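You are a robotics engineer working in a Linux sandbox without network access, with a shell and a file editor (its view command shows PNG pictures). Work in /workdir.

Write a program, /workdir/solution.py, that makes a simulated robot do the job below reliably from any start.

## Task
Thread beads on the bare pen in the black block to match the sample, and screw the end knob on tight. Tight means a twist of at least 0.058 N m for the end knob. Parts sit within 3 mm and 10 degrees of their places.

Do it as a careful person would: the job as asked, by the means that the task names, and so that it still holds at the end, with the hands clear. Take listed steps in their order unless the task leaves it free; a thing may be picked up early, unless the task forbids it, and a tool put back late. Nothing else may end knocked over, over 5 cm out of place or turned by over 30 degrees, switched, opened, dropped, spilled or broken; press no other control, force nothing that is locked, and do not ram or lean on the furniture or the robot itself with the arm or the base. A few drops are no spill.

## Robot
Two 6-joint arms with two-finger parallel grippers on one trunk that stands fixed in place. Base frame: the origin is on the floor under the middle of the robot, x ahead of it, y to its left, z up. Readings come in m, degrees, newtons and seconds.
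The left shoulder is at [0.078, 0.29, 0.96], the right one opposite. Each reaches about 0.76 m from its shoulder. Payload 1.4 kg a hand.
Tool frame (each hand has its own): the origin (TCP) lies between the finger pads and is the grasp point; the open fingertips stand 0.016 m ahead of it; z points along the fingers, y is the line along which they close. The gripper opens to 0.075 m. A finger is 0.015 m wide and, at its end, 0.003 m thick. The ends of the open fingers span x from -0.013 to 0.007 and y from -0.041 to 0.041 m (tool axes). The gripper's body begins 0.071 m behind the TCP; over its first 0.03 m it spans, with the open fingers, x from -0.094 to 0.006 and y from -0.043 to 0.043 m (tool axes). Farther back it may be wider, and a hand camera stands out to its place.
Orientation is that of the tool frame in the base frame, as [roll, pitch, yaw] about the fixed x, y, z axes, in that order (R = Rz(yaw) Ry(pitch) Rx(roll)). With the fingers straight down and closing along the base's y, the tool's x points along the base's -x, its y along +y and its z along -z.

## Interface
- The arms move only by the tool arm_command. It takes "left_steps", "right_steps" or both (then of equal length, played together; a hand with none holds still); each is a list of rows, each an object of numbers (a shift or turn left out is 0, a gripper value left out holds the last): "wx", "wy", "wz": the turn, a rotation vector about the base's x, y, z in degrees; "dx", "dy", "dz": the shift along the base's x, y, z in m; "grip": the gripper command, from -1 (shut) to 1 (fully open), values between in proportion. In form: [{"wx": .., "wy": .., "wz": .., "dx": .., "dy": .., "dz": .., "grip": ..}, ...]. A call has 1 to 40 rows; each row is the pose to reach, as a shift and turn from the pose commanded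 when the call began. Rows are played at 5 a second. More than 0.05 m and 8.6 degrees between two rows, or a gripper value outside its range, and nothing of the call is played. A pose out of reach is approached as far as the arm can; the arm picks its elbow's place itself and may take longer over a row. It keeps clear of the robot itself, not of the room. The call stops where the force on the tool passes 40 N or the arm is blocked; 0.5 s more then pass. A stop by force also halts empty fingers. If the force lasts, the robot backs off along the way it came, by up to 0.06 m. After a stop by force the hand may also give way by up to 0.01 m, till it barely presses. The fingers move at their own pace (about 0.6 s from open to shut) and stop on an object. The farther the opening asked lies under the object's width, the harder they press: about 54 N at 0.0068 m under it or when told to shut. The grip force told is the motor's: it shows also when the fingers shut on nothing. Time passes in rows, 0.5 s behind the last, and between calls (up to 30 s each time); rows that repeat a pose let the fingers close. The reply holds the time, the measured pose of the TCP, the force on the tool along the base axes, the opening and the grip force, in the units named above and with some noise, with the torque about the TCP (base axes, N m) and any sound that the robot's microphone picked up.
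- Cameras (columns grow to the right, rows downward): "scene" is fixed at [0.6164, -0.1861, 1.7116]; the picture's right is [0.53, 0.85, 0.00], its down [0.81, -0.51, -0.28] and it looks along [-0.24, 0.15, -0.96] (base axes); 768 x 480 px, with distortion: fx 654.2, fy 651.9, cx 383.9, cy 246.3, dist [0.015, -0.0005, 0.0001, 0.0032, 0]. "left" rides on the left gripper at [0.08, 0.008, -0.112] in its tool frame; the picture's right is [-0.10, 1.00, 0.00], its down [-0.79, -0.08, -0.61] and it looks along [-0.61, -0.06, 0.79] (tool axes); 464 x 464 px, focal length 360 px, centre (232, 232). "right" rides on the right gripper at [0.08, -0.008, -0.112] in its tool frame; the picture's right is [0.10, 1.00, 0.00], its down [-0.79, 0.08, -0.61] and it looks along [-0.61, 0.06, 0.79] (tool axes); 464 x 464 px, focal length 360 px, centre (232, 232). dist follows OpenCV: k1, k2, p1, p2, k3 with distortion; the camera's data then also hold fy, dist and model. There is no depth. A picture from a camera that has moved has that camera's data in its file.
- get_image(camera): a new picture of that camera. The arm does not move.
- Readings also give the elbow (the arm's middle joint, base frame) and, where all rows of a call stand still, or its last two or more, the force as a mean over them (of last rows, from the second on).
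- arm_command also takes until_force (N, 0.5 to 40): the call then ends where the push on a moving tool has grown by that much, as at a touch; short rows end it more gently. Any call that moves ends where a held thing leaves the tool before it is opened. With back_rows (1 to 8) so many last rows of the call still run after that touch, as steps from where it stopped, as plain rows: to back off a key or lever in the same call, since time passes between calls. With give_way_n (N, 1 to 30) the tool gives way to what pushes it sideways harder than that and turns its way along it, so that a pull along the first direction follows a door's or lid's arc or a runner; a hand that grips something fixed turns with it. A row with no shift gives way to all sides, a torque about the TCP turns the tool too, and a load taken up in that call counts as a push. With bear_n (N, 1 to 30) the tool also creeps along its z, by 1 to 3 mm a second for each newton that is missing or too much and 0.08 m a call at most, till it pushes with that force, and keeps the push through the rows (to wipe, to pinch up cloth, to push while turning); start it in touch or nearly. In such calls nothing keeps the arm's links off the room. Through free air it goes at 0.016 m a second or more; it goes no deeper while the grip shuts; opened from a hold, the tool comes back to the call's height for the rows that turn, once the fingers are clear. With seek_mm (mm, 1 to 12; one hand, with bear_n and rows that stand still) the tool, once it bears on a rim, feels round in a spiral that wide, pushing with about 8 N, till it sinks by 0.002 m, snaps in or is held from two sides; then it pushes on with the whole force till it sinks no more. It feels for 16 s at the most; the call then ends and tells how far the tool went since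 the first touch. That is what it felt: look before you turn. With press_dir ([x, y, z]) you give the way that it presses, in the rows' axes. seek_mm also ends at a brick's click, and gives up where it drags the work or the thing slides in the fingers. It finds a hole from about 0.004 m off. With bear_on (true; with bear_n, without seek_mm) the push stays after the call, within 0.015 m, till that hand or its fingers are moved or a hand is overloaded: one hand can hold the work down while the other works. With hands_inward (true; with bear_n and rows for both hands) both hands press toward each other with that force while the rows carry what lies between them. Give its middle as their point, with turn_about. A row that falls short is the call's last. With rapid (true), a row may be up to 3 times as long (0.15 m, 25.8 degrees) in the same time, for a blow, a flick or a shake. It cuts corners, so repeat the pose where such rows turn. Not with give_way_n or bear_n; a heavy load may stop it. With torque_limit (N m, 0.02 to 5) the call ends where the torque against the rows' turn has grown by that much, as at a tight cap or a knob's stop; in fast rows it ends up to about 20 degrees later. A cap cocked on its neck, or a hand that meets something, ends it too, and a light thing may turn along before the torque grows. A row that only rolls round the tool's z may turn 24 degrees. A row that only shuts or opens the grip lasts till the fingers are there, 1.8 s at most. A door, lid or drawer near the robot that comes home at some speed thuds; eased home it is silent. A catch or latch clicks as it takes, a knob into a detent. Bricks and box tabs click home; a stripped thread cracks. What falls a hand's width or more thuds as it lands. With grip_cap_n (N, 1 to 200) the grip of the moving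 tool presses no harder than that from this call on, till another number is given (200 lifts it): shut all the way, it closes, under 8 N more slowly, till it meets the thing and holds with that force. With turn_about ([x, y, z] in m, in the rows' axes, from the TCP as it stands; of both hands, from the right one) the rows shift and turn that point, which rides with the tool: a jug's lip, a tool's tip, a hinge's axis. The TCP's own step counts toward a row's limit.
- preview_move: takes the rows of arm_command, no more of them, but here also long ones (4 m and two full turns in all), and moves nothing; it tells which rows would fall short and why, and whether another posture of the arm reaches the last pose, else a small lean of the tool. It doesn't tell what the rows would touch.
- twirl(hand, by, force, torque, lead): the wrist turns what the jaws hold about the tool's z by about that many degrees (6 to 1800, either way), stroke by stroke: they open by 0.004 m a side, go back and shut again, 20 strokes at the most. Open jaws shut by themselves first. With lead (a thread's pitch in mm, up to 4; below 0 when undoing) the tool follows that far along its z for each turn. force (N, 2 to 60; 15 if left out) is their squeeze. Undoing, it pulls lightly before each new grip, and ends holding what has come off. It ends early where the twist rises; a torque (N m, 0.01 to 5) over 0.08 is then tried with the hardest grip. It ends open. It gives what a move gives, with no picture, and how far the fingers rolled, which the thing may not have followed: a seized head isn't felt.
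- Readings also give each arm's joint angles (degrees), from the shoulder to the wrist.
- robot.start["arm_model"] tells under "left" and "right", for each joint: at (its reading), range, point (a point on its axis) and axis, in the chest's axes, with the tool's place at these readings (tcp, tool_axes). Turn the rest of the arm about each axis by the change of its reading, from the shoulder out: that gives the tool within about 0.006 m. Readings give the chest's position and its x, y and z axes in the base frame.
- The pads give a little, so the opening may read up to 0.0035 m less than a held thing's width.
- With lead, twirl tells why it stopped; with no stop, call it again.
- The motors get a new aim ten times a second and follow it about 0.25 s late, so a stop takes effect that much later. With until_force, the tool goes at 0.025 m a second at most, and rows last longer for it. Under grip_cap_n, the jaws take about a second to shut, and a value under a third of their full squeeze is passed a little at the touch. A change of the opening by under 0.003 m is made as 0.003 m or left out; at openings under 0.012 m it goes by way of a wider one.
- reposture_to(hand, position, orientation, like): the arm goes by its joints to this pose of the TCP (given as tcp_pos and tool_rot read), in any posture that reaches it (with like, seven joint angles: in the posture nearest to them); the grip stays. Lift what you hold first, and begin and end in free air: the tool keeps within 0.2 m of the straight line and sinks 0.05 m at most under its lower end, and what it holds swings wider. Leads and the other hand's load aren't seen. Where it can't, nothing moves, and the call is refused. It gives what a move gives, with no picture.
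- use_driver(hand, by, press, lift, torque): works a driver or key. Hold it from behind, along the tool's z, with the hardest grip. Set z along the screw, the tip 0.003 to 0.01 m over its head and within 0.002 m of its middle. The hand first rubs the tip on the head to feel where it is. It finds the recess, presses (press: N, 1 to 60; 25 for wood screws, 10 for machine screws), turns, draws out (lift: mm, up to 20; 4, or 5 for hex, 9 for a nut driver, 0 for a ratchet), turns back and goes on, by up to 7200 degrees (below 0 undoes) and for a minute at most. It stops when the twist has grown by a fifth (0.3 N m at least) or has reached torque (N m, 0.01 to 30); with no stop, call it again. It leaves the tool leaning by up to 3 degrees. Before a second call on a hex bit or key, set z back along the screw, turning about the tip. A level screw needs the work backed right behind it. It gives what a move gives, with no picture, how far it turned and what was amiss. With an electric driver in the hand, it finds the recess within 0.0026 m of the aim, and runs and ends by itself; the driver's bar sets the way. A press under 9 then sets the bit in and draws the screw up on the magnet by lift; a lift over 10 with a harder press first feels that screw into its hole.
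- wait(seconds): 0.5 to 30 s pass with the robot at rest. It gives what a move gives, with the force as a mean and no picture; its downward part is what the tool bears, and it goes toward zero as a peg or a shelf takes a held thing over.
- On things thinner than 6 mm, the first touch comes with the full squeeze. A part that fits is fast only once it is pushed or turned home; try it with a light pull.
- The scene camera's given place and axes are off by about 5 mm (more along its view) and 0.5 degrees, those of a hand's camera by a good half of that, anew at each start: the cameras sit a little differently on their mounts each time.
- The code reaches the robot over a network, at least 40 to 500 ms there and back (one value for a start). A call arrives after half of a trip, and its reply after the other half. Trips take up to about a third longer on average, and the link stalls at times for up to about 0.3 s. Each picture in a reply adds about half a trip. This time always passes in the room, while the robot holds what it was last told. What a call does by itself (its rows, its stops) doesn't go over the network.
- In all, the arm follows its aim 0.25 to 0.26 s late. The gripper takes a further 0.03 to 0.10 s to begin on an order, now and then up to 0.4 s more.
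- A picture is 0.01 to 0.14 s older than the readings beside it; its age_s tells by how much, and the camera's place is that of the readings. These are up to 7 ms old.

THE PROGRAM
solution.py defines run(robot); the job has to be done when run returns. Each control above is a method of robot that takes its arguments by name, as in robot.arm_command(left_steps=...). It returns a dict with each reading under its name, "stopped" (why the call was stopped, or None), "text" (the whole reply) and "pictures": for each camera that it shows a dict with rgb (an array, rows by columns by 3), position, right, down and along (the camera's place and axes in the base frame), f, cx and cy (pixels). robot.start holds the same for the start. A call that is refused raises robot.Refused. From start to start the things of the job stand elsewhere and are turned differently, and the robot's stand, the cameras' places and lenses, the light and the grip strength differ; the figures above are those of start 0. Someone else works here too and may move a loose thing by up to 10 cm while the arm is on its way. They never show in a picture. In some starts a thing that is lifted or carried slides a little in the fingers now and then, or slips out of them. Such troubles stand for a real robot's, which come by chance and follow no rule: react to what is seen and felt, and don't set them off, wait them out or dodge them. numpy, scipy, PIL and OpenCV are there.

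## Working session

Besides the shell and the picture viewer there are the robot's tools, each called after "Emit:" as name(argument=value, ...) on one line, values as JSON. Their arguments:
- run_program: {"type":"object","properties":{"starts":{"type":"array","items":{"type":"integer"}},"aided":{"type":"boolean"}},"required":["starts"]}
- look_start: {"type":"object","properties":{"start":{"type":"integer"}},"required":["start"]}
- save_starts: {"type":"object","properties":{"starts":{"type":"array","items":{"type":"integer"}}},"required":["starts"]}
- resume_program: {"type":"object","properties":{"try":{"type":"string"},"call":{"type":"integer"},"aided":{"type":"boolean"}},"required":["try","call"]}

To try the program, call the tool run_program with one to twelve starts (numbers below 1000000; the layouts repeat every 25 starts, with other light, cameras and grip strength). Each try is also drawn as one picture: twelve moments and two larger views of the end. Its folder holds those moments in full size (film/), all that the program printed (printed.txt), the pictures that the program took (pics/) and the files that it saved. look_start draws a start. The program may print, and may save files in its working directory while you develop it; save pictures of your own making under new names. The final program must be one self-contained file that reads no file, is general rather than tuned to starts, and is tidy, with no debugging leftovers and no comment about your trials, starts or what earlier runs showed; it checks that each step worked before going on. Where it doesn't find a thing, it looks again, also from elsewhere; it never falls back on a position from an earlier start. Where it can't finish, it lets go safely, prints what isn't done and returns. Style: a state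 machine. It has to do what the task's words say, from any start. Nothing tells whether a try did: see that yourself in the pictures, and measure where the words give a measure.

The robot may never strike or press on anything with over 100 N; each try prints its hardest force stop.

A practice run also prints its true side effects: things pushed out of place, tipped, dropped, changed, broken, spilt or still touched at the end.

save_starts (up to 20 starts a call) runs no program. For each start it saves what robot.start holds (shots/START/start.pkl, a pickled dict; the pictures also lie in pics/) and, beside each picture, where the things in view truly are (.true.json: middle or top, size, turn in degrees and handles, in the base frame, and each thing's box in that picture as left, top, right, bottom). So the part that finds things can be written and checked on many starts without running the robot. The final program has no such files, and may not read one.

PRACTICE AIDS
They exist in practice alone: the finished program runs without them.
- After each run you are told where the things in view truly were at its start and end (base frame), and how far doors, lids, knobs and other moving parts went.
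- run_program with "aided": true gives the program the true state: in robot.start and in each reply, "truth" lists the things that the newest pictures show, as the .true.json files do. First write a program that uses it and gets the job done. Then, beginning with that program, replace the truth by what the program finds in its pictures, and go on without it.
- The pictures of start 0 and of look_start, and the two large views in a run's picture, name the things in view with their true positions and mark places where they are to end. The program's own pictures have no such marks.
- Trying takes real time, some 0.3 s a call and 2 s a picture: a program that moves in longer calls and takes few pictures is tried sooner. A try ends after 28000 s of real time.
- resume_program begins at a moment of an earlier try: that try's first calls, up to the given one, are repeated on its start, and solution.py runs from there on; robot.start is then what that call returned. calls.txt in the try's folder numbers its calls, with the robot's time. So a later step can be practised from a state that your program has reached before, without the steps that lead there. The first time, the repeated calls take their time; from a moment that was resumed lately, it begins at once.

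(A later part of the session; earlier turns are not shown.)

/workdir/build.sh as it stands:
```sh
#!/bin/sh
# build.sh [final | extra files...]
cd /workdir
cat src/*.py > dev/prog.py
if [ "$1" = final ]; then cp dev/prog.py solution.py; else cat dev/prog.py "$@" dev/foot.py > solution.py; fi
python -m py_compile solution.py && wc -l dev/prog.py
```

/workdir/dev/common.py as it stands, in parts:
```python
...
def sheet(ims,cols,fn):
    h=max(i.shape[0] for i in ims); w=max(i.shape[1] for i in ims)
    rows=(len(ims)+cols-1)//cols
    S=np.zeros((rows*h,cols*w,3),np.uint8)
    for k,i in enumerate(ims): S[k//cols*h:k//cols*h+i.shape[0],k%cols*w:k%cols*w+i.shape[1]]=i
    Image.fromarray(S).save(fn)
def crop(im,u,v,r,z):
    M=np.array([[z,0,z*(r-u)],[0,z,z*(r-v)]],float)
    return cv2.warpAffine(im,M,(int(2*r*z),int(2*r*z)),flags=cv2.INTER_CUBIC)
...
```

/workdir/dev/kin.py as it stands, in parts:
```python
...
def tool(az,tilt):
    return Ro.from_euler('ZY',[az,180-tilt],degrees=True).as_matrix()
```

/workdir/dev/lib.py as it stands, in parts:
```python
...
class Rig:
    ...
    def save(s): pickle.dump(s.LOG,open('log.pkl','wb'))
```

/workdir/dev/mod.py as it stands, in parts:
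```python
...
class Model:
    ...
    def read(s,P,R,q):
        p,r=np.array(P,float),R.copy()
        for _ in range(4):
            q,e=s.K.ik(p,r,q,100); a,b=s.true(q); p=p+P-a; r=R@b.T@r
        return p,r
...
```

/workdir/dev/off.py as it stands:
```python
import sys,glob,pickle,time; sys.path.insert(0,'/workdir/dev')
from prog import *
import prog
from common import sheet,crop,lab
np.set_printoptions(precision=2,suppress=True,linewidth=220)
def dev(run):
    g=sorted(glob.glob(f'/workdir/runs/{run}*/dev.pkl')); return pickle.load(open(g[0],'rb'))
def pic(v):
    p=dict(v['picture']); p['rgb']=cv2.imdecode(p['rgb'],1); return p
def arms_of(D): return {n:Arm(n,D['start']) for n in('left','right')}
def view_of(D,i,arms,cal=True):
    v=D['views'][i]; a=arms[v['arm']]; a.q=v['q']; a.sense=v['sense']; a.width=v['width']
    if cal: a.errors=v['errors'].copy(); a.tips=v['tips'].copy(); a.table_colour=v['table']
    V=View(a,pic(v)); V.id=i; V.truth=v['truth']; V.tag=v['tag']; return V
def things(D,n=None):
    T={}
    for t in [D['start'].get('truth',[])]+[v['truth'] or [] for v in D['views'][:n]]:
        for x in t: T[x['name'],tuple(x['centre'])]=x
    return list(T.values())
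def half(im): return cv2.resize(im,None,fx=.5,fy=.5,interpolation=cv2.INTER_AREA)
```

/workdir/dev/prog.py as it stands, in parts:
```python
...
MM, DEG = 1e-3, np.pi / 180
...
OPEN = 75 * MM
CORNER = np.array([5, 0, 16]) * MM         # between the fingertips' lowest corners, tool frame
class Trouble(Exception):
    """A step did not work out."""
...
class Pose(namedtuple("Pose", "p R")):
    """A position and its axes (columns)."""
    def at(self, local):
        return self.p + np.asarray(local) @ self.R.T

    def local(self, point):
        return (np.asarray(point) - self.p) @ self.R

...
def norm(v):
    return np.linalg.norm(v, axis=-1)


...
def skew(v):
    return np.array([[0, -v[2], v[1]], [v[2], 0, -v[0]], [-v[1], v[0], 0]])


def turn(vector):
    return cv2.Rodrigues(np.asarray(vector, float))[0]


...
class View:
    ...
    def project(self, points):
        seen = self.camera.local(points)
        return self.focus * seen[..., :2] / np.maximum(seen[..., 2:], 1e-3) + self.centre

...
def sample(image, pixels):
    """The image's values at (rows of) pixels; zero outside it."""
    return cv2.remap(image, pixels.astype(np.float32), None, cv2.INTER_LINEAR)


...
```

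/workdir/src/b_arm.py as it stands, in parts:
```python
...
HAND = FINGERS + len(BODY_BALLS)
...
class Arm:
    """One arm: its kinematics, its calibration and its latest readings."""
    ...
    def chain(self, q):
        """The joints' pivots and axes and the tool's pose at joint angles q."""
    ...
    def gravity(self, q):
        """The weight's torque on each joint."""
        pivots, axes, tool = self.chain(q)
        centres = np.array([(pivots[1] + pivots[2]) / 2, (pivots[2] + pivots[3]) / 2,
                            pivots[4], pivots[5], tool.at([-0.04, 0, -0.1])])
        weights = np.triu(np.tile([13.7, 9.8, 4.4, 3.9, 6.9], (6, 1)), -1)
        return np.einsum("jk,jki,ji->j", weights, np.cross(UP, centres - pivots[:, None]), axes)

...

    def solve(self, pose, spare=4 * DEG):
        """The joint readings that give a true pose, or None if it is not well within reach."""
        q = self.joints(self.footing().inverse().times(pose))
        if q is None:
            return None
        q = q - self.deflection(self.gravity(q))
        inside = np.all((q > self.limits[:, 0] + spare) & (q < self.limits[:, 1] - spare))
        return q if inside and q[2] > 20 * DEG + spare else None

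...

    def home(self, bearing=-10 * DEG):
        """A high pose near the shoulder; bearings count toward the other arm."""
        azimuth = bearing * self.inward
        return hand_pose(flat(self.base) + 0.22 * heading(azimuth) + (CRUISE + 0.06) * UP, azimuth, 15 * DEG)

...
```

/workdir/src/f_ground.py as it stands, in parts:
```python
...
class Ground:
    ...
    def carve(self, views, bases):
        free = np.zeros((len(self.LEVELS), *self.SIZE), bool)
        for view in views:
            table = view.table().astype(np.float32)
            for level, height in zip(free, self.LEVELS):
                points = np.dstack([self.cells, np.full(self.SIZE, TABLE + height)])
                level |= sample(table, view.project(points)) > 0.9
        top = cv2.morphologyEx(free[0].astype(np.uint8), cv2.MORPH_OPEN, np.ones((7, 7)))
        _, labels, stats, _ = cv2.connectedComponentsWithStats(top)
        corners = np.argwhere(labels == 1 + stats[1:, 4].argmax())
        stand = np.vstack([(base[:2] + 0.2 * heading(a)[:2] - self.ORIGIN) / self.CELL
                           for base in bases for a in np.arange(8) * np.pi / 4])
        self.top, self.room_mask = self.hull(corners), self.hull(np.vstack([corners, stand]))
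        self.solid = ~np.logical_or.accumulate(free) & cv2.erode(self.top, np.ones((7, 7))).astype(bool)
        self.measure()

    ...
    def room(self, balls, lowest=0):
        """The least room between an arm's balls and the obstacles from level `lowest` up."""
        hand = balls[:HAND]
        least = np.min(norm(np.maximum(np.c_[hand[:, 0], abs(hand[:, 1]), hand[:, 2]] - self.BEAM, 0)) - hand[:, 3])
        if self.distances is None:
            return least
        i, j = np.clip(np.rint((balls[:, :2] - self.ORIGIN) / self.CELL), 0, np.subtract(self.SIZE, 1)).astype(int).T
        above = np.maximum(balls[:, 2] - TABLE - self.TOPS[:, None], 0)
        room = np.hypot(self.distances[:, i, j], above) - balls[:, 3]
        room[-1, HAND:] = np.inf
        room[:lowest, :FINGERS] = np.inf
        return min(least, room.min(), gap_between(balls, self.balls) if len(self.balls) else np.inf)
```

Emit:
run_program(starts=[100,101,103,108,110,112,117,119,120,123], aided=true)

```text
start 100: the program ran to its end; ended at 175 s after 60 calls; force stops 0; side effects: none; picture: runs/021_start100/film.png
truly, at the start (base frame, m): gold spacer bead middle [0.407, 0.001, 0.744], turned -122.0 degrees; purple round bead middle [0.354, 0.098, 0.747], turned -84.0 degrees; white faceted bead middle [0.394, 0.229, 0.745], turned 21.0 degrees; pink melon bead middle [0.329, -0.196, 0.748], turned -31.0 degrees; teal round bead middle [0.395, 0.051, 0.747], turned 114.0 degrees; gold spacer bead middle [0.665, 0.108, 0.744], turned -4.0 degrees; end knob middle [0.352, -0.078, 0.748], turned -58.0 degrees; sample stand middle [0.487, 0.229, 0.823], turned -75.0 degrees; pin board middle [0.479, 0.14, 0.747], turned -90.0 degrees; bare pen middle [0.511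, 0.01, 0.822], turned -90.0 degrees; pin board middle [0.479, -0.12, 0.747], turned -90.0 degrees; blue faceted bead middle [0.505, -0.12, 0.755], turned -90.0 degrees; pen block middle [0.511, 0.01, 0.764], turned -90.0 degrees; yellow round bead middle [0.557, 0.14, 0.757], turned -90.0 degrees; sliding lid middle [0.466, 0.412, 0.749], turned 0.0 degrees
truly, at the end (base frame, m): gold spacer bead middle [0.407, 0.001, 0.744], turned -122.0 degrees; purple round bead middle [0.354, 0.098, 0.747], turned -84.0 degrees; white faceted bead middle [0.394, 0.229, 0.745], turned 21.0 degrees; pink melon bead middle [0.329, -0.196, 0.748], turned -31.0 degrees; teal round bead middle [0.395, 0.051, 0.747], turned 114.0 degrees; gold spacer bead middle [0.665, 0.108, 0.744], turned -4.0 degrees; end knob middle [0.352, -0.078, 0.748], turned -58.0 degrees; sliding lid middle [0.466, 0.412, 0.749], turned 0.0 degrees; sample stand middle [0.487, 0.229, 0.823], turned -75.0 degrees; pin board middle [0.479, 0.14, 0.747], turned -90.0 degrees; pin board middle [0.479, -0.12, 0.747], turned -90.0 degrees; blue faceted bead middle [0.505, -0.12, 0.755], turned -90.0 degrees; yellow round bead middle [0.557, 0.14, 0.757], turned -90.0 degrees
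calls 60 views 28 real 39 cpu 2

start 101: the program ran to its end; ended at 176 s after 62 calls; force stops 0; side effects: none; picture: runs/021_start101/film.png
truly, at the start (base frame, m): gold spacer bead middle [0.355, 0.029, 0.744], turned 132.0 degrees; purple round bead middle [0.339, -0.129, 0.747], turned -64.0 degrees; white faceted bead middle [0.38, -0.061, 0.745], turned 146.0 degrees; pink melon bead middle [0.601, -0.033, 0.748], turned -105.0 degrees; teal round bead middle [0.446, 0.017, 0.747], turned -159.0 degrees; gold spacer bead middle [0.409, -0.229, 0.744], turned 81.0 degrees; end knob middle [0.678, -0.039, 0.748], turned -51.0 degrees; pin board middle [0.479, 0.09, 0.747], turned -90.0 degrees; bare pen middle [0.511, -0.04, 0.822], turned -90.0 degrees; yellow round bead middle [0.557, 0.09, 0.757], turned -90.0 degrees; pen block middle [0.511, -0.04, 0.764], turned -90.0 degrees; sliding lid middle [0.466, 0.362, 0.749], turned 0.0 degrees; sample stand middle [0.632, 0.181, 0.823], turned -101.0 degrees; pin board middle [0.479, -0.17, 0.747], turned -90.0 degrees
truly, at the end (base frame, m): gold spacer bead middle [0.355, 0.029, 0.744], turned 132.0 degrees; purple round bead middle [0.339, -0.129, 0.747], turned -64.0 degrees; white faceted bead middle [0.38, -0.061, 0.745], turned 146.0 degrees; pink melon bead middle [0.601, -0.033, 0.748], turned -105.0 degrees; teal round bead middle [0.446, 0.017, 0.747], turned -159.0 degrees; gold spacer bead middle [0.409, -0.229, 0.744], turned 81.0 degrees; end knob middle [0.678, -0.039, 0.748], turned -51.0 degrees; sliding lid middle [0.466, 0.362, 0.749], turned 0.0 degrees; pin board middle [0.479, -0.17, 0.747], turned -90.0 degrees; blue faceted bead middle [0.505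, -0.17, 0.755], turned -90.0 degrees; pin board middle [0.479, 0.09, 0.747], turned -90.0 degrees; wooden bead case middle [0.526, 0.58, 0.761], turned -90.0 degrees; bare pen middle [0.511, -0.04, 0.822], turned -90.0 degrees
calls 62 views 28 real 39 cpu 2

start 103: the program ran to its end; ended at 163 s after 61 calls; force stops 0; side effects: none; picture: runs/021_start103/film.png
truly, at the start (base frame, m): gold spacer bead middle [0.586, -0.136, 0.744], turned -146.0 degrees; purple round bead middle [0.538, 0.203, 0.747], turned 83.0 degrees; white faceted bead middle [0.439, -0.036, 0.745], turned 118.0 degrees; pink melon bead middle [0.443, 0.07, 0.748], turned 35.0 degrees; teal round bead middle [0.41, 0.029, 0.747], turned 28.0 degrees; gold spacer bead middle [0.489, -0.034, 0.744], turned 12.0 degrees; end knob middle [0.525, 0.027, 0.748], turned -166.0 degrees; pin board middle [0.416, 0.19, 0.747], turned -45.0 degrees; yellow round bead middle [0.472, 0.245, 0.757], turned -45.0 degrees; bare pen middle [0.531, 0.121, 0.822], turned -45.0 degrees; pen block middle [0.531, 0.121, 0.764], turned -45.0 degrees; sliding lid middle [0.215, 0.373, 0.749], turned 45.0 degrees; sample stand middle [0.475, 0.35, 0.823], turned -49.0 degrees; pin board middle [0.6, 0.006, 0.747], turned -45.0 degrees; blue faceted bead middle [0.619, 0.025, 0.755], turned -45.0 degrees
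truly, at the end (base frame, m): gold spacer bead middle [0.586, -0.136, 0.744], turned -146.0 degrees; purple round bead middle [0.538, 0.203, 0.747], turned 83.0 degrees; white faceted bead middle [0.439, -0.036, 0.745], turned 118.0 degrees; pink melon bead middle [0.443, 0.07, 0.748], turned 35.0 degrees; teal round bead middle [0.41, 0.029, 0.747], turned 28.0 degrees; gold spacer bead middle [0.489, -0.034, 0.744], turned 12.0 degrees; end knob middle [0.525, 0.027, 0.748], turned -166.0 degrees; sliding lid middle [0.215, 0.373, 0.749], turned 45.0 degrees; sample stand middle [0.475, 0.35, 0.823], turned -49.0 degrees; yellow round bead middle [0.472, 0.245, 0.757], turned -45.0 degrees; pin board middle [0.416, 0.19, 0.747], turned -45.0 degrees; case leaflet middle [0.206, 0.701, 0.889], turned -45.0 degrees; bare pen middle [0.531, 0.121, 0.822], turned -45.0 degrees; pen block middle [0.531, 0.121, 0.764], turned -45.0 degrees
calls 61 views 28 real 38 cpu 2

start 108: the program ran to its end; ended at 176 s after 60 calls; force stops 0; side effects: none; picture: runs/021_start108/film.png
truly, at the start (base frame, m): gold spacer bead middle [0.33, -0.266, 0.744], turned -60.0 degrees; purple round bead middle [0.361, -0.303, 0.747], turned 173.0 degrees; white faceted bead middle [0.262, -0.255, 0.745], turned -122.0 degrees; pink melon bead middle [0.336, -0.146, 0.748], turned 110.0 degrees; teal round bead middle [0.2, -0.429, 0.747], turned 66.0 degrees; gold spacer bead middle [0.412, -0.032, 0.744], turned -76.0 degrees; end knob middle [0.286, -0.177, 0.748], turned -48.0 degrees; blue faceted bead middle [0.343, -0.371, 0.755], turned -135.0 degrees; bare pen middle [0.439, -0.284, 0.822], turned -135.0 degrees; pin board middle [0.324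, -0.353, 0.747], turned -135.0 degrees; pen block middle [0.439, -0.284, 0.764], turned -135.0 degrees; pin board middle [0.508, -0.169, 0.747], turned -135.0 degrees; yellow round bead middle [0.564, -0.224, 0.757], turned -135.0 degrees
truly, at the end (base frame, m): gold spacer bead middle [0.33, -0.266, 0.744], turned -60.0 degrees; purple round bead middle [0.361, -0.303, 0.747], turned 173.0 degrees; white faceted bead middle [0.262, -0.255, 0.745], turned -122.0 degrees; pink melon bead middle [0.336, -0.146, 0.748], turned 110.0 degrees; teal round bead middle [0.2, -0.429, 0.747], turned 66.0 degrees; gold spacer bead middle [0.412, -0.032, 0.744], turned -76.0 degrees; end knob middle [0.286, -0.177, 0.748], turned -48.0 degrees; blue faceted bead middle [0.343, -0.371, 0.755], turned -135.0 degrees; pin board middle [0.324, -0.353, 0.747], turned -135.0 degrees; bare pen middle [0.439, -0.284, 0.822], turned -135.0 degrees; pen block middle [0.439, -0.284, 0.764], turned -135.0 degrees; pin board middle [0.508, -0.169, 0.747], turned -135.0 degrees; yellow round bead middle [0.564, -0.224, 0.757], turned -135.0 degrees
calls 60 views 28 real 40 cpu 2

start 110: the program ran to its end; ended at 164 s after 60 calls; force stops 0; side effects: none; picture: runs/021_start110/film.png
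truly, at the start (base frame, m): gold spacer bead middle [0.733, -0.039, 0.744], turned -95.0 degrees; purple round bead middle [0.38, 0.067, 0.747], turned 104.0 degrees; white faceted bead middle [0.482, 0.04, 0.745], turned -123.0 degrees; pink melon bead middle [0.469, -0.022, 0.748], turned -44.0 degrees; teal round bead middle [0.371, -0.079, 0.747], turned 6.0 degrees; gold spacer bead middle [0.661, 0.0, 0.744], turned -124.0 degrees; end knob middle [0.416, -0.056, 0.748], turned -157.0 degrees; pin board middle [0.529, -0.12, 0.747], turned -90.0 degrees; pin board middle [0.529, 0.14, 0.747], turned -90.0 degrees; blue faceted bead middle [0.555, -0.12, 0.755], turned -90.0 degrees; bare pen middle [0.561, 0.01, 0.822], turned -90.0 degrees; pen block middle [0.561, 0.01, 0.764], turned -90.0 degrees; yellow round bead middle [0.607, 0.14, 0.757], turned -90.0 degrees; sample stand middle [0.605, 0.252, 0.823], turned -51.0 degrees; sliding lid middle [0.516, 0.412, 0.749], turned 0.0 degrees
truly, at the end (base frame, m): gold spacer bead middle [0.733, -0.039, 0.744], turned -95.0 degrees; purple round bead middle [0.38, 0.067, 0.747], turned 104.0 degrees; white faceted bead middle [0.482, 0.04, 0.745], turned -123.0 degrees; pink melon bead middle [0.469, -0.022, 0.748], turned -44.0 degrees; teal round bead middle [0.371, -0.079, 0.747], turned 6.0 degrees; gold spacer bead middle [0.661, 0.0, 0.744], turned -124.0 degrees; end knob middle [0.416, -0.056, 0.748], turned -157.0 degrees; sliding lid middle [0.516, 0.412, 0.749], turned 0.0 degrees; sample stand middle [0.605, 0.252, 0.823], turned -51.0 degrees; pin board middle [0.529, 0.14, 0.747], turned -90.0 degrees; pin board middle [0.529, -0.12, 0.747], turned -90.0 degrees; blue faceted bead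 middle [0.555, -0.12, 0.755], turned -90.0 degrees
calls 60 views 28 real 38 cpu 2

start 112: the program ran to its end; ended at 173 s after 61 calls; force stops 0; side effects: none; picture: runs/021_start112/film.png
truly, at the start (base frame, m): gold spacer bead middle [0.221, -0.375, 0.744], turned -118.0 degrees; purple round bead middle [0.299, -0.249, 0.747], turned -26.0 degrees; white faceted bead middle [0.357, -0.409, 0.755], turned -130.0 degrees; pink melon bead middle [0.497, -0.348, 0.748], turned 24.0 degrees; teal round bead middle [0.352, -0.289, 0.747], turned 77.0 degrees; gold spacer bead middle [0.536, -0.061, 0.744], turned -76.0 degrees; end knob middle [0.355, -0.19, 0.748], turned 61.0 degrees; blue faceted bead middle [0.343, -0.371, 0.755], turned -135.0 degrees; pin board middle [0.324, -0.353, 0.747], turned -135.0 degrees; bare pen middle [0.439, -0.284, 0.822], turned -135.0 degrees; pen block middle [0.439, -0.284, 0.764], turned -135.0 degrees; pin board middle [0.508, -0.169, 0.747], turned -135.0 degrees; yellow round bead middle [0.564, -0.224, 0.757], turned -135.0 degrees
truly, at the end (base frame, m): gold spacer bead middle [0.221, -0.375, 0.744], turned -118.0 degrees; purple round bead middle [0.299, -0.249, 0.747], turned -26.0 degrees; white faceted bead middle [0.357, -0.409, 0.755], turned -130.0 degrees; pink melon bead middle [0.497, -0.348, 0.748], turned 24.0 degrees; teal round bead middle [0.352, -0.289, 0.747], turned 77.0 degrees; gold spacer bead middle [0.536, -0.061, 0.744], turned -76.0 degrees; end knob middle [0.355, -0.19, 0.748], turned 61.0 degrees; blue faceted bead middle [0.343, -0.371, 0.755], turned -135.0 degrees; pin board middle [0.324, -0.353, 0.747], turned -135.0 degrees; bare pen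 middle [0.439, -0.284, 0.822], turned -135.0 degrees; pen block middle [0.439, -0.284, 0.764], turned -135.0 degrees; pin board middle [0.508, -0.169, 0.747], turned -135.0 degrees; yellow round bead middle [0.564, -0.224, 0.757], turned -135.0 degrees
calls 61 views 28 real 39 cpu 2

start 117: the program ran to its end; ended at 173 s after 61 calls; force stops 0; side effects: none; picture: runs/021_start117/film.png
truly, at the start (base frame, m): gold spacer bead middle [0.494, 0.131, 0.744], turned -143.0 degrees; purple round bead middle [0.62, 0.134, 0.747], turned -54.0 degrees; white faceted bead middle [0.448, 0.077, 0.745], turned -22.0 degrees; pink melon bead middle [0.469, 0.274, 0.748], turned 37.0 degrees; teal round bead middle [0.522, -0.098, 0.747], turned 75.0 degrees; end knob middle [0.491, -0.191, 0.748], turned -168.0 degrees; sliding lid middle [0.516, 0.462, 0.749], turned 0.0 degrees; pin board middle [0.547, -0.06, 0.747], turned -93.0 degrees; bare pen middle [0.561, 0.06, 0.822], turned -90.0 degrees; blue faceted bead middle [0.573, -0.061, 0.755], turned -93.0 degrees; pen block middle [0.561, 0.06, 0.764], turned -90.0 degrees
truly, at the end (base frame, m): gold spacer bead middle [0.494, 0.131, 0.744], turned -143.0 degrees; purple round bead middle [0.62, 0.134, 0.747], turned -54.0 degrees; white faceted bead middle [0.448, 0.077, 0.745], turned -22.0 degrees; pink melon bead middle [0.469, 0.274, 0.748], turned 37.0 degrees; teal round bead middle [0.522, -0.098, 0.747], turned 75.0 degrees; end knob middle [0.491, -0.191, 0.748], turned -168.0 degrees; sliding lid middle [0.516, 0.462, 0.749], turned 0.0 degrees; pin board middle [0.529, 0.19, 0.747], turned -90.0 degrees
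calls 61 views 28 real 41 cpu 2

start 119: the program ran to its end; ended at 187 s after 62 calls; force stops 0; side effects: none; picture: runs/021_start119/film.png
truly, at the start (base frame, m): gold spacer bead middle [0.531, 0.067, 0.744], turned -38.0 degrees; purple round bead middle [0.594, 0.107, 0.747], turned 108.0 degrees; white faceted bead middle [0.314, 0.0, 0.745], turned -133.0 degrees; pink melon bead middle [0.524, 0.111, 0.748], turned -144.0 degrees; teal round bead middle [0.388, -0.011, 0.747], turned -55.0 degrees; gold spacer bead middle [0.414, -0.12, 0.744], turned 148.0 degrees; end knob middle [0.356, 0.29, 0.748], turned 157.0 degrees; pin board middle [0.379, 0.19, 0.747], turned -90.0 degrees; pin board middle [0.379, -0.07, 0.747], turned -90.0 degrees; blue faceted bead middle [0.405, -0.07, 0.755], turned -90.0 degrees; bare pen middle [0.411, 0.06, 0.822], turned -90.0 degrees; yellow round bead middle [0.457, 0.19, 0.757], turned -90.0 degrees; sample stand middle [0.482, 0.299, 0.823], turned -101.0 degrees; pen block middle [0.411, 0.06, 0.764], turned -90.0 degrees; sliding lid middle [0.366, 0.462, 0.749], turned 0.0 degrees
truly, at the end (base frame, m): gold spacer bead middle [0.531, 0.067, 0.744], turned -38.0 degrees; purple round bead middle [0.594, 0.107, 0.747], turned 108.0 degrees; white faceted bead middle [0.314, 0.0, 0.745], turned -133.0 degrees; pink melon bead middle [0.524, 0.111, 0.748], turned -144.0 degrees; teal round bead middle [0.388, -0.011, 0.747], turned -55.0 degrees; gold spacer bead middle [0.414, -0.12, 0.744], turned 148.0 degrees; end knob middle [0.356, 0.29, 0.748], turned 157.0 degrees; sliding lid middle [0.366, 0.462, 0.749], turned 0.0 degrees; sample stand middle [0.482, 0.299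, 0.823], turned -101.0 degrees; pin board middle [0.379, 0.19, 0.747], turned -90.0 degrees; yellow round bead middle [0.457, 0.19, 0.757], turned -90.0 degrees; bare pen middle [0.411, 0.06, 0.822], turned -90.0 degrees; pin board middle [0.379, -0.07, 0.747], turned -90.0 degrees; blue faceted bead middle [0.405, -0.07, 0.755], turned -90.0 degrees; pen block middle [0.411, 0.06, 0.764], turned -90.0 degrees
calls 62 views 28 real 42 cpu 2

start 120: the program ran to its end; ended at 205 s after 61 calls; force stops 0; side effects: none; picture: runs/021_start120/film.png
truly, at the start (base frame, m): gold spacer bead middle [0.431, -0.081, 0.754], turned -118.0 degrees; purple round bead middle [0.281, 0.049, 0.747], turned 118.0 degrees; white faceted bead middle [0.404, -0.017, 0.745], turned 146.0 degrees; pink melon bead middle [0.285, -0.046, 0.748], turned -10.0 degrees; teal round bead middle [0.327, -0.165, 0.747], turned 99.0 degrees; gold spacer bead middle [0.389, 0.052, 0.744], turned 127.0 degrees; end knob middle [0.534, 0.085, 0.748], turned 165.0 degrees; bare pen middle [0.461, 0.06, 0.822], turned -90.0 degrees; pen block middle [0.461, 0.06, 0.764], turned -90.0 degrees; pin board middle [0.429, 0.19, 0.747], turned -90.0 degrees; pin board middle [0.508, -0.116, 0.747], turned -107.0 degrees; blue faceted bead middle [0.532, -0.124, 0.755], turned -107.0 degrees; sample stand middle [0.431, 0.29, 0.823], turned -59.0 degrees; yellow round bead middle [0.507, 0.19, 0.757], turned -90.0 degrees
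truly, at the end (base frame, m): gold spacer bead middle [0.431, -0.081, 0.754], turned -118.0 degrees; purple round bead middle [0.281, 0.049, 0.747], turned 118.0 degrees; white faceted bead middle [0.404, -0.017, 0.745], turned 146.0 degrees; pink melon bead middle [0.285, -0.046, 0.748], turned -10.0 degrees; teal round bead middle [0.327, -0.165, 0.747], turned 99.0 degrees; gold spacer bead middle [0.389, 0.052, 0.744], turned 127.0 degrees; end knob middle [0.534, 0.085, 0.748], turned 165.0 degrees; sample stand middle [0.431, 0.29, 0.823], turned -59.0 degrees; sliding lid middle [0.416, 0.462, 0.749], turned 0.0 degrees; pin board middle [0.429, 0.19, 0.747], turned -90.0 degrees; yellow round bead middle [0.507, 0.19, 0.757], turned -90.0 degrees; bare pen middle [0.461, 0.06, 0.822], turned -90.0 degrees; pin board middle [0.508, -0.116, 0.747], turned -107.0 degrees; pen block middle [0.461, 0.06, 0.764], turned -90.0 degrees; blue faceted bead middle [0.532, -0.124, 0.755], turned -107.0 degrees
calls 61 views 28 real 44 cpu 2

start 123: the program ran to its end; ended at 30 s after 13 calls; force stops 1, the hardest at 40 N; side effects: none; picture: runs/021_start123/film.png
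truly, at the start (base frame, m): gold spacer bead middle [0.467, 0.161, 0.744], turned 157.0 degrees; purple round bead middle [0.548, 0.212, 0.747], turned 56.0 degrees; white faceted bead middle [0.431, -0.087, 0.745], turned -147.0 degrees; pink melon bead middle [0.428, 0.121, 0.748], turned 150.0 degrees; teal round bead middle [0.5, 0.353, 0.747], turned 84.0 degrees; gold spacer bead middle [0.586, 0.043, 0.744], turned -161.0 degrees; end knob middle [0.705, -0.036, 0.748], turned -112.0 degrees; pin board middle [0.529, 0.24, 0.747], turned -90.0 degrees; bare pen middle [0.561, 0.11, 0.822], turned -90.0 degrees; pen block middle [0.561, 0.11, 0.764], turned -90.0 degrees; pin board middle [0.529, -0.02, 0.747], turned -90.0 degrees; yellow round bead middle [0.607, 0.24, 0.757], turned -90.0 degrees; blue faceted bead middle [0.555, -0.02, 0.755], turned -90.0 degrees; sliding lid middle [0.516, 0.512, 0.749], turned 0.0 degrees
truly, at the end (base frame, m): gold spacer bead middle [0.467, 0.161, 0.744], turned 157.0 degrees; purple round bead middle [0.548, 0.212, 0.747], turned 56.0 degrees; white faceted bead middle [0.431, -0.087, 0.745], turned -147.0 degrees; pink melon bead middle [0.428, 0.121, 0.748], turned 150.0 degrees; teal round bead middle [0.5, 0.353, 0.747], turned 84.0 degrees; gold spacer bead middle [0.586, 0.043, 0.744], turned -161.0 degrees; end knob middle [0.705, -0.036, 0.748], turned -112.0 degrees; pin board middle [0.529, 0.24, 0.747], turned -90.0 degrees; sliding lid middle [0.516, 0.512, 0.749], turned 0.0 degrees; bare pen middle [0.561, 0.11, 0.822], turned -90.0 degrees; yellow round bead middle [0.607, 0.24, 0.757], turned -90.0 degrees; pen block middle [0.561, 0.11, 0.764], turned -90.0 degrees
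  !! 13 stopped in row 23 (right hand): the force on the tool passed its limit at 40 N (the readings are from after the stop); the commanded pose is now the measured one ['the right forearm leant on something, up to 26 N', 'stops so far: 1, the hardest at 40 N', 'stopped in row 23 (right hand): the force on the tool passed its limit at 40 N (the readings are from afte
Traceback (most recent call last):
  File "solution.py", line 498, in run
    try: _run(Logged(robot))
         ~~~~^^^^^^^^^^^^^^^
  File "solution.py", line 461, in run
    rig.travel(arm,arm.home(b*DEG),OPEN); views.append(rig.look(arm))
    ~~~~~~~~~~^^^^^^^^^^^^^^^^^^^^^^^^^^
  File "solution.py", line 334, in travel
    return self.follow(arm, rise + across + fall[1:], opening)
           ~~~~~~~~~~~^^^^^^^^^^^^^^^^^^^^^^^^^^^^^^^^^^^^^^^^
  File "solution.py", line 306, in follow
    self.move(arm, aims, opening)
    ~~~~~~~~~^^^^^^^^^^^^^^^^^^^^
  File "solution.py", line 294, in move
    raise Trouble(f"the {arm.name} arm stopped: {stopped}")
<run_path>.Trouble: the right arm stopped: stopped in row 23 (right hand): the force on the tool passed its limit at 40 N (the readings are from after the stop); the commanded pose is now the measured one
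calls 13 views 6 real 8 cpu 0
```

```bash
cd /workdir; ls runs/021_start123/film; python - <<'E'
import sys; sys.path.insert(0,'dev')
from off import *
from PIL import Image
f=sorted(glob.glob('runs/021_start123/film/*'))
Image.open('runs/021_start123/film.png').convert('RGB').resize((1000,int(1000*Image.open('runs/021_start123/film.png').size[1]/Image.open('runs/021_start123/film.png').size[0]))).save('dev/a.png')
E
```

```text
00_0s.png
01_0s.png
02_6s.png
03_6s.png
04_14s.png
05_14s.png
06_22s.png
07_22s.png
08_30s.png
09_30s.png
10_30s.png
11_30s.png
```

View /workdir/dev/a.png

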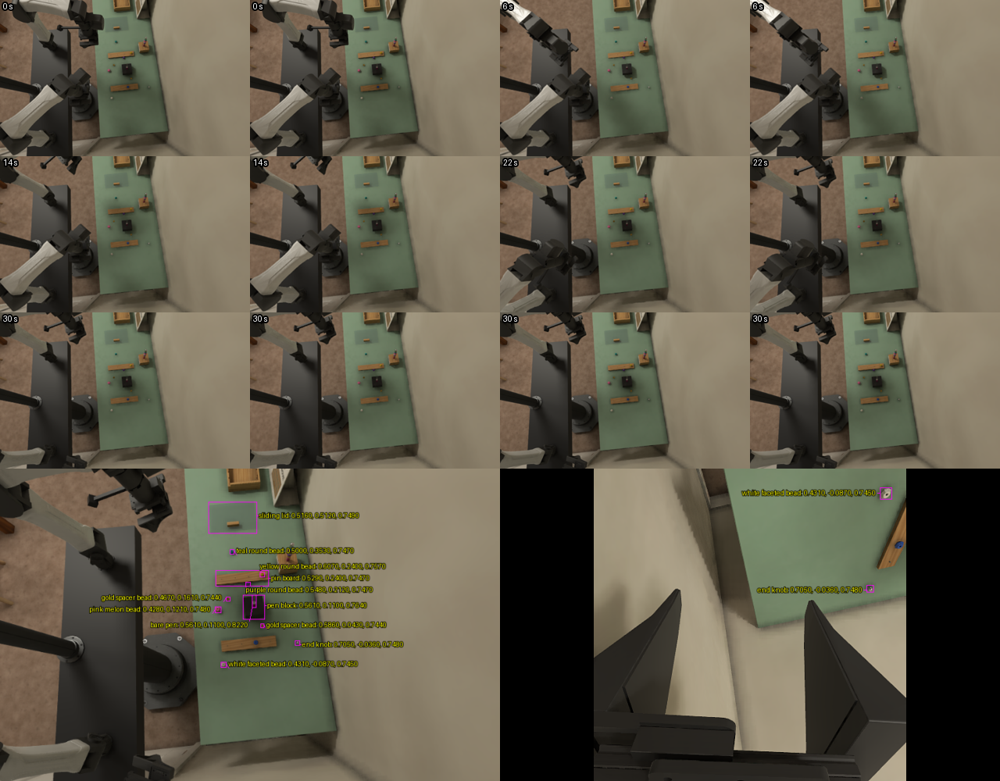

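```bash
cd /workdir; python - <<'E'
s=open('src/f_ground.py').read()
s=s.replace("base[:2] + 0.2 * heading","base[:2] + 0.13 * heading").replace("room[-1, HAND:] = np.inf","room[-1, HAND + 4:] = np.inf")
open('src/f_ground.py','w').write(s)
s=open('src/b_arm.py').read()
s=s.replace("bearing=-10 * DEG","bearing=-5 * DEG")
s=s.replace("""    def solve(self""","""    def twists(self, view):
        \"\"\"How each calibration error shifts (rows 0-2) and turns (rows 3-5) a view's camera.\"\"\"
        pivots, axes, _ = self.chain(view.q)
        eye = view.camera.p
        joints = np.c_[np.cross(axes, eye - pivots), axes].T
        tilt = np.r_[-skew(eye - self.base), np.eye(3)][:, :2]
        mount = np.r_[-skew(eye - view.tool.at(CORNER)), np.eye(3)] @ view.tool.R
        return np.c_[joints, joints * self.gravity(view.q), np.eye(6, 3), tilt, mount]

    def solve(self""")
open('src/b_arm.py','w').write(s)
E
cat > src/e_calibrate.py <<'E'
# ---------------------------------------------------------------- calibration

def find_fingertips(arm, views):
    """Place the open fingertips, which stay dark in all of an arm's views, in its camera's frame."""
    zoom, reach = 4, 22
    brightest = np.max([view.colour[..., 2] for view in views], axis=0)
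    span = np.array([0, OPEN / 2 + 1.6 * MM, 0])
    rays = []
    for tip in (CORNER - span, CORNER + span):
        seen = arm.given_mount.local(tip)
        grid = np.dstack(np.meshgrid(*[np.arange(-reach, reach, 1 / zoom)] * 2))
        grid += views[0].focus * seen[:2] / seen[2] + views[0].centre
        patch = np.exp(sample(brightest, grid))
        dark = patch < np.mean(np.percentile(patch, [4, 70]))
        labels = cv2.connectedComponents(dark.astype(np.uint8))[1]
        finger = grid[labels == 1 + np.bincount(labels[-1], minlength=2)[1:].argmax()]
        if len(finger) < 100:
            raise Trouble(f"the {arm.name} camera does not show its fingertips")
        top = finger[:, 1].min()
        pixel = [finger[finger[:, 1] < top + 3, 0].mean(), top]
        rays.append(np.r_[(pixel - views[0].centre) / views[0].focus, 1])
    depths = np.linalg.lstsq(np.c_[-rays[0], rays[1]], 2 * span @ arm.given_mount.R, rcond=None)[0]
    arm.tips = depths @ rays / 2


def adjust(arms, points, slack, sightings, noise):
    """Fit the arms' errors and the points to sightings (view, point's number, pixel).

    The points stay within about `slack` (x, y, z each) of where they are given.
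    """
    views = {view for view, _, _ in sightings}
    count = len(Arm.SPREAD)
    expected = np.r_[np.tile(Arm.EXPECTED, len(arms)), points.ravel()]
    weights = np.r_[np.tile(Arm.SPREAD, len(arms)), slack.ravel()] ** -2.0
    state = np.r_[np.concatenate([arm.errors for arm in arms]), points.ravel()]
    first = count * len(arms)
    for _ in range(6):
        normal, pull = np.diag(weights), weights * (expected - state)
        twists = {view: view.arm.twists(view) for view in views}
        for view, number, pixel in sightings:
            own, place = count * arms.index(view.arm) + np.arange(count), first + 3 * number + np.arange(3)
            point = state[place]
            seen = view.camera.local(point)
            slope = view.focus / seen[2] * np.c_[np.eye(2), -seen[:2] / seen[2]] @ view.camera.R.T
            rows = np.c_[slope @ np.c_[-np.eye(3), skew(point - view.camera.p)] @ twists[view], slope]
            miss = pixel - view.project(point)
            weight = 1 / (noise ** 2 + miss @ miss / 4)
            columns = np.r_[own, place]
            normal[np.ix_(columns, columns)] += weight * rows.T @ rows
            pull[columns] += weight * rows.T @ miss
        state = state + np.linalg.solve(normal, pull)
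        for arm, errors in zip(arms, state[:first].reshape(-1, count)):
            arm.errors = errors.copy()
        for view in views:
            view.place()
    return state[first:].reshape(-1, 3)


E
./build.sh dev/x_survey.py
cat > dev/v1.py <<'E'
from off import *
COL=dict(blue=(-.23,.78,.3),gold=(.37,-.7,.3),pink=(.82,.47,.35),purple=(.58,.89,.45),teal=(-.84,.13,.45),yellow=(.38,-1.16,.4))
def blobs(v,n,X,r0):
    z=v.camera.local(X)[2]
    if z<0.05: return
    uv=v.project(X); r=360*r0/z
    m=(norm(v.colour[...,:2]-COL[n][:2])<COL[n][2])&(v.colour[...,2]>-1.5)
    N,lb,st,ce=cv2.connectedComponentsWithStats(m.astype(np.uint8)); best=None
    for i in range(1,N):
        if norm(ce[i]-uv)<40 and 0.5*np.pi*r*r<st[i,4]<1.7*np.pi*r*r and st[i,0]>0 and st[i,1]>0 and st[i,0]+st[i,2]<464 and st[i,1]+st[i,3]<464:
            ys,xs=np.nonzero(lb==i); M=cv2.moments(cv2.convexHull(np.c_[xs,ys])); c=np.array([M['m10'],M['m01']])/M['m00']
            if best is None or norm(c-uv)<norm(best-uv): best=c
    return best
OUT={}
for s in (100,101,103,108,110,112,117,119,120):
    D=dev('021_start%d'%s); A=arms_of(D); V=[view_of(D,i,A,0) for i in range(len(D['views']))]
    for a in A.values(): find_fingertips(a,[v for v in V if v.arm is a])
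    for v in V: v.place()
    T=[t for t in things(D) if t['name'].split()[0] in COL]; X=np.array([t['centre'] for t in T])
    S=[(v,k,b) for v in V for k,t in enumerate(T) for b in [blobs(v,t['name'].split()[0],X[k],t['size'][0]/2)] if b is not None]
    for nz in (5,0.5): adjust(list(A.values()),X,np.full(X.shape,0.4*MM),S,nz)
    for v in V: v.place()
    E=np.array([b-v.project(X[k]) for v,k,b in S])
    print(s,len(S),'mad %.2f'%(1.48*np.median(abs(E))),[(a.tips-a.given_mount.local(CORNER))*1e3 for a in A.values()])
    for a in A.values(): print('    ',a.errors[:12]/DEG,a.errors[12:15]/MM,a.errors[15:]/DEG)
    OUT[s]={n:(a.errors,a.tips) for n,a in A.items()}
pickle.dump(OUT,open('dev/cal21.pkl','wb'))
E
python dev/v1.py
```

```text
510 dev/prog.py
100 93 mad 0.26 [array([-0.61,  3.89,  0.69]), array([-1.02, -0.19, -9.8 ])]
     [ 0.3  -0.09 -0.22 -1.35  0.56 -3.11  0.    0.04 -0.    0.29  1.17  1.  ] [-7.24 -1.43 -1.25] [ 0.04 -0.5  -0.03  0.21  0.09]
     [-0.11  0.18 -0.18 -0.6   0.02 -1.39  0.    0.05 -0.01  0.38  1.04  1.  ] [-4.74  1.   -2.7 ] [ 0.23 -0.99  0.15 -0.28  0.03]
101 104 mad 0.46 [array([-4.04, -0.53, -3.64]), array([-4.82,  3.07, -5.41])]
     [-0.4   0.8   0.39 -1.38 -1.32 -0.19  0.    0.03  0.01  0.33  0.97  1.  ] [-3.76  2.18  2.25] [ 0.07 -1.25 -0.13  0.02 -0.04]
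     [-0.08  0.03  0.08 -0.27 -0.06  0.02  0.    0.05 -0.01  0.35  1.1   1.  ] [-1.67 -0.14 -0.19] [ 0.13 -0.6  -0.16  0.26  0.19]
103 102 mad 0.47 [array([3.7 , 0.62, 5.37]), array([0.6 , 0.57, 3.15])]
     [ 0.25  0.86 -0.37  4.11  0.22 -0.25  0.    0.06 -0.    0.47  1.2   1.  ] [17.13  1.04 -6.77] [ 0.17 -1.78 -0.13  0.25  0.07]
     [-0.13  0.15  0.48  0.54 -0.94  1.09  0.    0.06  0.01  0.35  1.61  1.  ] [ 5.44 -3.06 -3.55] [ 0.45 -1.14  0.16  0.3   0.14]
108 95 mad 0.40 [array([ 0.02,  0.97, -0.01]), array([ 2.38, -0.39,  1.47])]
     [-0.08  0.45  0.34 -3.58  0.3   0.99  0.    0.05  0.02  0.45  1.41  1.  ] [-13.47   1.72   1.24] [-0.26 -1.46 -0.22  0.17 -0.05]
     [ 0.41  0.7   1.11 -2.1   1.56 -2.03  0.    0.05  0.03  0.45  1.11  1.  ] [-3.37  2.83  2.6 ] [-0.09 -1.9  -0.04  0.38 -0.22]
110 93 mad 0.42 [array([-0.5 , -0.74, -5.05]), array([-0.2 , -3.99, -6.69])]
     [-0.75  0.14  0.24 -1.89 -3.12  2.09  0.    0.05 -0.    0.42  0.78  1.  ] [-6.56  5.79 -1.97] [ 0.25 -1.13  0.02  0.2  -0.03]
     [ 0.13  0.26  0.47  0.44  0.2  -3.55  0.    0.06  0.02  0.45  1.07  1.  ] [ 4.56  0.35 -2.96] [ 0.35 -1.37 -0.23  0.28 -0.15]
112 83 mad 0.49 [array([ 1.2 , -3.59, -5.69]), array([ 2.05, -0.43,  3.8 ])]
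     [-0.19  0.56 -0.03  3.69  0.56  1.95  0.    0.03  0.    0.42  1.02  1.  ] [12.86  1.55  1.73] [ 0.38 -0.72 -0.08  0.05 -0.05]
     [ 0.87 -0.2   0.32 -0.15  2.59  2.37  0.    0.05  0.01  0.46  1.08  1.  ] [ 0.74 -0.37 -1.34] [ 0.44 -0.81 -0.23  0.11 -0.22]
117 94 mad 0.37 [array([-0.91,  2.43, -1.59]), array([-0.09, -0.26, -5.15])]
     [ 0.04  0.04  0.25 -0.55 -0.17 -2.44  0.    0.05  0.    0.33  1.23  1.  ] [-1.13 -0.09 -2.08] [-0.2  -1.    0.06  0.26  0.01]
     [ 0.58  0.67 -0.53  1.83  1.47 -0.56  0.    0.05  0.    0.57  1.27  1.  ] [ 6.79 -0.25 -6.69] [ 0.35 -1.35 -0.03  0.22 -0.05]
119 104 mad 0.37 [array([-2.29,  1.93, -6.27]), array([-2.56,  4.43, -5.83])]
     [ 0.69 -0.36  0.38 -4.31  0.76  3.78  0.    0.07 -0.    0.27  1.05  1.  ] [-16.34   6.17   3.09] [-0.21 -0.38  0.26 -0.25 -0.18]
     [-0.33 -0.11  0.11 -0.38 -1.27 -0.05  0.    0.04 -0.    0.28  0.96  1.  ] [-1.18 -2.73  0.42] [-0.04 -0.19 -0.23  0.07 -0.11]
120 90 mad 0.43 [array([-0.76, -2.28, -3.78]), array([ 1.05, -0.43, -1.4 ])]
     [ 0.19  0.68  0.29 -1.84  0.48 -1.26  0.    0.07  0.01  0.43  1.04  1.  ] [-6.04 -0.66 -0.94] [-0.52 -1.67 -0.07  0.18 -0.1 ]
     [-0.27 -0.05  0.16 -1.19 -1.36  1.7   0.    0.06  0.    0.35  1.1   1.  ] [-4.51 -4.34 -3.74] [ 0.13 -1.15  0.14  0.09 -0.06]
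```

```bash
cd /workdir; cat > dev/v2.py <<'E'
from off import *
exec(open('dev/v1.py').read().split('OUT={}')[0])
# free the mount's shift and focal length, compare with the fingertip estimate
Arm.EXPECTED=np.r_[Arm.EXPECTED,0,0,0]; Arm.SPREAD=np.r_[Arm.SPREAD,[6e-3]*3]
tw=Arm.twists
Arm.twists=lambda s,v: np.c_[tw(s,v),np.r_[-v.camera.R,np.zeros((3,3))]]
Arm.mount=lambda s: (lambda ax: Pose(CORNER-ax@(s.tips+s.errors[20:23]),ax))(turn(s.errors[17:20])@s.given_mount.R)
R=[];ims=[]
for s in (100,101,103,108,110,112,117,119,120):
    D=dev('021_start%d'%s); A=arms_of(D); V=[view_of(D,i,A,0) for i in range(len(D['views']))]
    for a in A.values():
        W=[v for v in V if v.arm is a]; t=[]
        for w in (W[::2],W[1::2],W): find_fingertips(a,w); t.append((a.tips-a.given_mount.local(CORNER))*1e3)
        a.t=t
        b=np.exp(np.max([v.colour[...,2] for v in W],0)); b=np.uint8(np.clip(b*120,0,255))[...,None].repeat(3,2)
        if a.name=='left': ims+=[crop(b,135,200,22,4),crop(b,329,186,22,4)]
    for v in V: v.place()
    T=[t for t in things(D) if t['name'].split()[0] in COL]; X=np.array([t['centre'] for t in T])
    S=[(v,k,b) for v in V for k,t in enumerate(T) for b in [blobs(v,t['name'].split()[0],X[k],t['size'][0]/2)] if b is not None]
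    for nz in (5,0.4): adjust(list(A.values()),X,np.full(X.shape,0.4*MM),S,nz)
    for a in A.values(): print(s,V[0].focus,*a.t,a.errors[20:]/MM); R.append(np.r_[a.t[2],a.errors[20:]/MM])
print(np.mean(R,0),np.std(R,0)); sheet(ims,6,'dev/a.png')
E
python dev/v2.py
```

```text
100 360.5 [-0.61  3.88  0.74] [-0.63  3.89  0.64] [-0.61  3.89  0.69] [ 0.65  0.81 -0.25]
100 360.5 [-1.01 -0.2  -9.77] [-1.02 -0.19 -9.8 ] [-1.02 -0.19 -9.8 ] [ 0.23 -1.23  0.47]
101 360.5 [-4.04 -0.53 -3.65] [-4.05 -0.47 -3.75] [-4.04 -0.53 -3.64] [-0.61  0.99  0.  ]
101 360.5 [-4.82  3.12 -5.41] [-4.83  3.06 -5.36] [-4.82  3.07 -5.41] [1.58 1.   0.31]
103 360.5 [3.71 0.61 5.41] [3.61 0.49 5.14] [3.7  0.62 5.37] [0.2  2.03 1.38]
103 360.5 [0.59 0.57 3.17] [0.58 0.53 3.05] [0.6  0.57 3.15] [1.43 1.93 2.27]
108 360.5 [ 0.03  0.87 -0.02] [ 0.03  0.97 -0.03] [ 0.02  0.97 -0.01] [-0.63  0.13  1.93]
108 360.5 [ 2.37 -0.39  1.47] [ 2.37 -0.38  1.43] [ 2.38 -0.39  1.47] [-1.04  1.27  2.12]
110 360.5 [-0.49 -0.7  -5.03] [-0.51 -0.71 -5.29] [-0.5  -0.74 -5.05] [-0.42  1.91  0.07]
110 360.5 [-0.2  -4.06 -6.58] [-0.2  -4.   -6.69] [-0.2  -3.99 -6.69] [-1.18  1.62  1.61]
112 360.5 [ 1.17 -3.49 -5.77] [ 1.24 -3.58 -5.5 ] [ 1.2  -3.59 -5.69] [-1.16  0.2   0.72]
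112 360.5 [ 2.02 -0.44  3.87] [ 2.02 -0.43  3.77] [ 2.05 -0.43  3.8 ] [-1.44 -0.61  0.9 ]
117 360.5 [-0.91  2.42 -1.58] [-0.9   2.37 -1.53] [-0.91  2.43 -1.59] [-0.02  1.72  1.22]
117 360.5 [-0.07 -0.25 -4.92] [-0.13 -0.23 -5.41] [-0.09 -0.26 -5.15] [-1.21  0.24  1.66]
119 360.5 [-2.29  1.92 -6.26] [-2.28  1.98 -6.33] [-2.29  1.93 -6.27] [-1.33  0.47  0.98]
119 360.5 [-2.56  4.43 -5.82] [-2.68  4.39 -6.38] [-2.56  4.43 -5.83] [-0.99  0.7  -0.62]
120 360.5 [-0.75 -2.29 -3.74] [-0.78 -2.27 -3.83] [-0.76 -2.28 -3.78] [-0.55  1.21  1.86]
120 360.5 [ 1.05 -0.44 -1.36] [ 0.92 -0.41 -1.96] [ 1.05 -0.43 -1.4 ] [-0.83  1.34  0.95]
[-0.38  0.28 -2.55 -0.41  0.87  0.98] [2.09 2.23 4.08 0.89 0.87 0.83]
```

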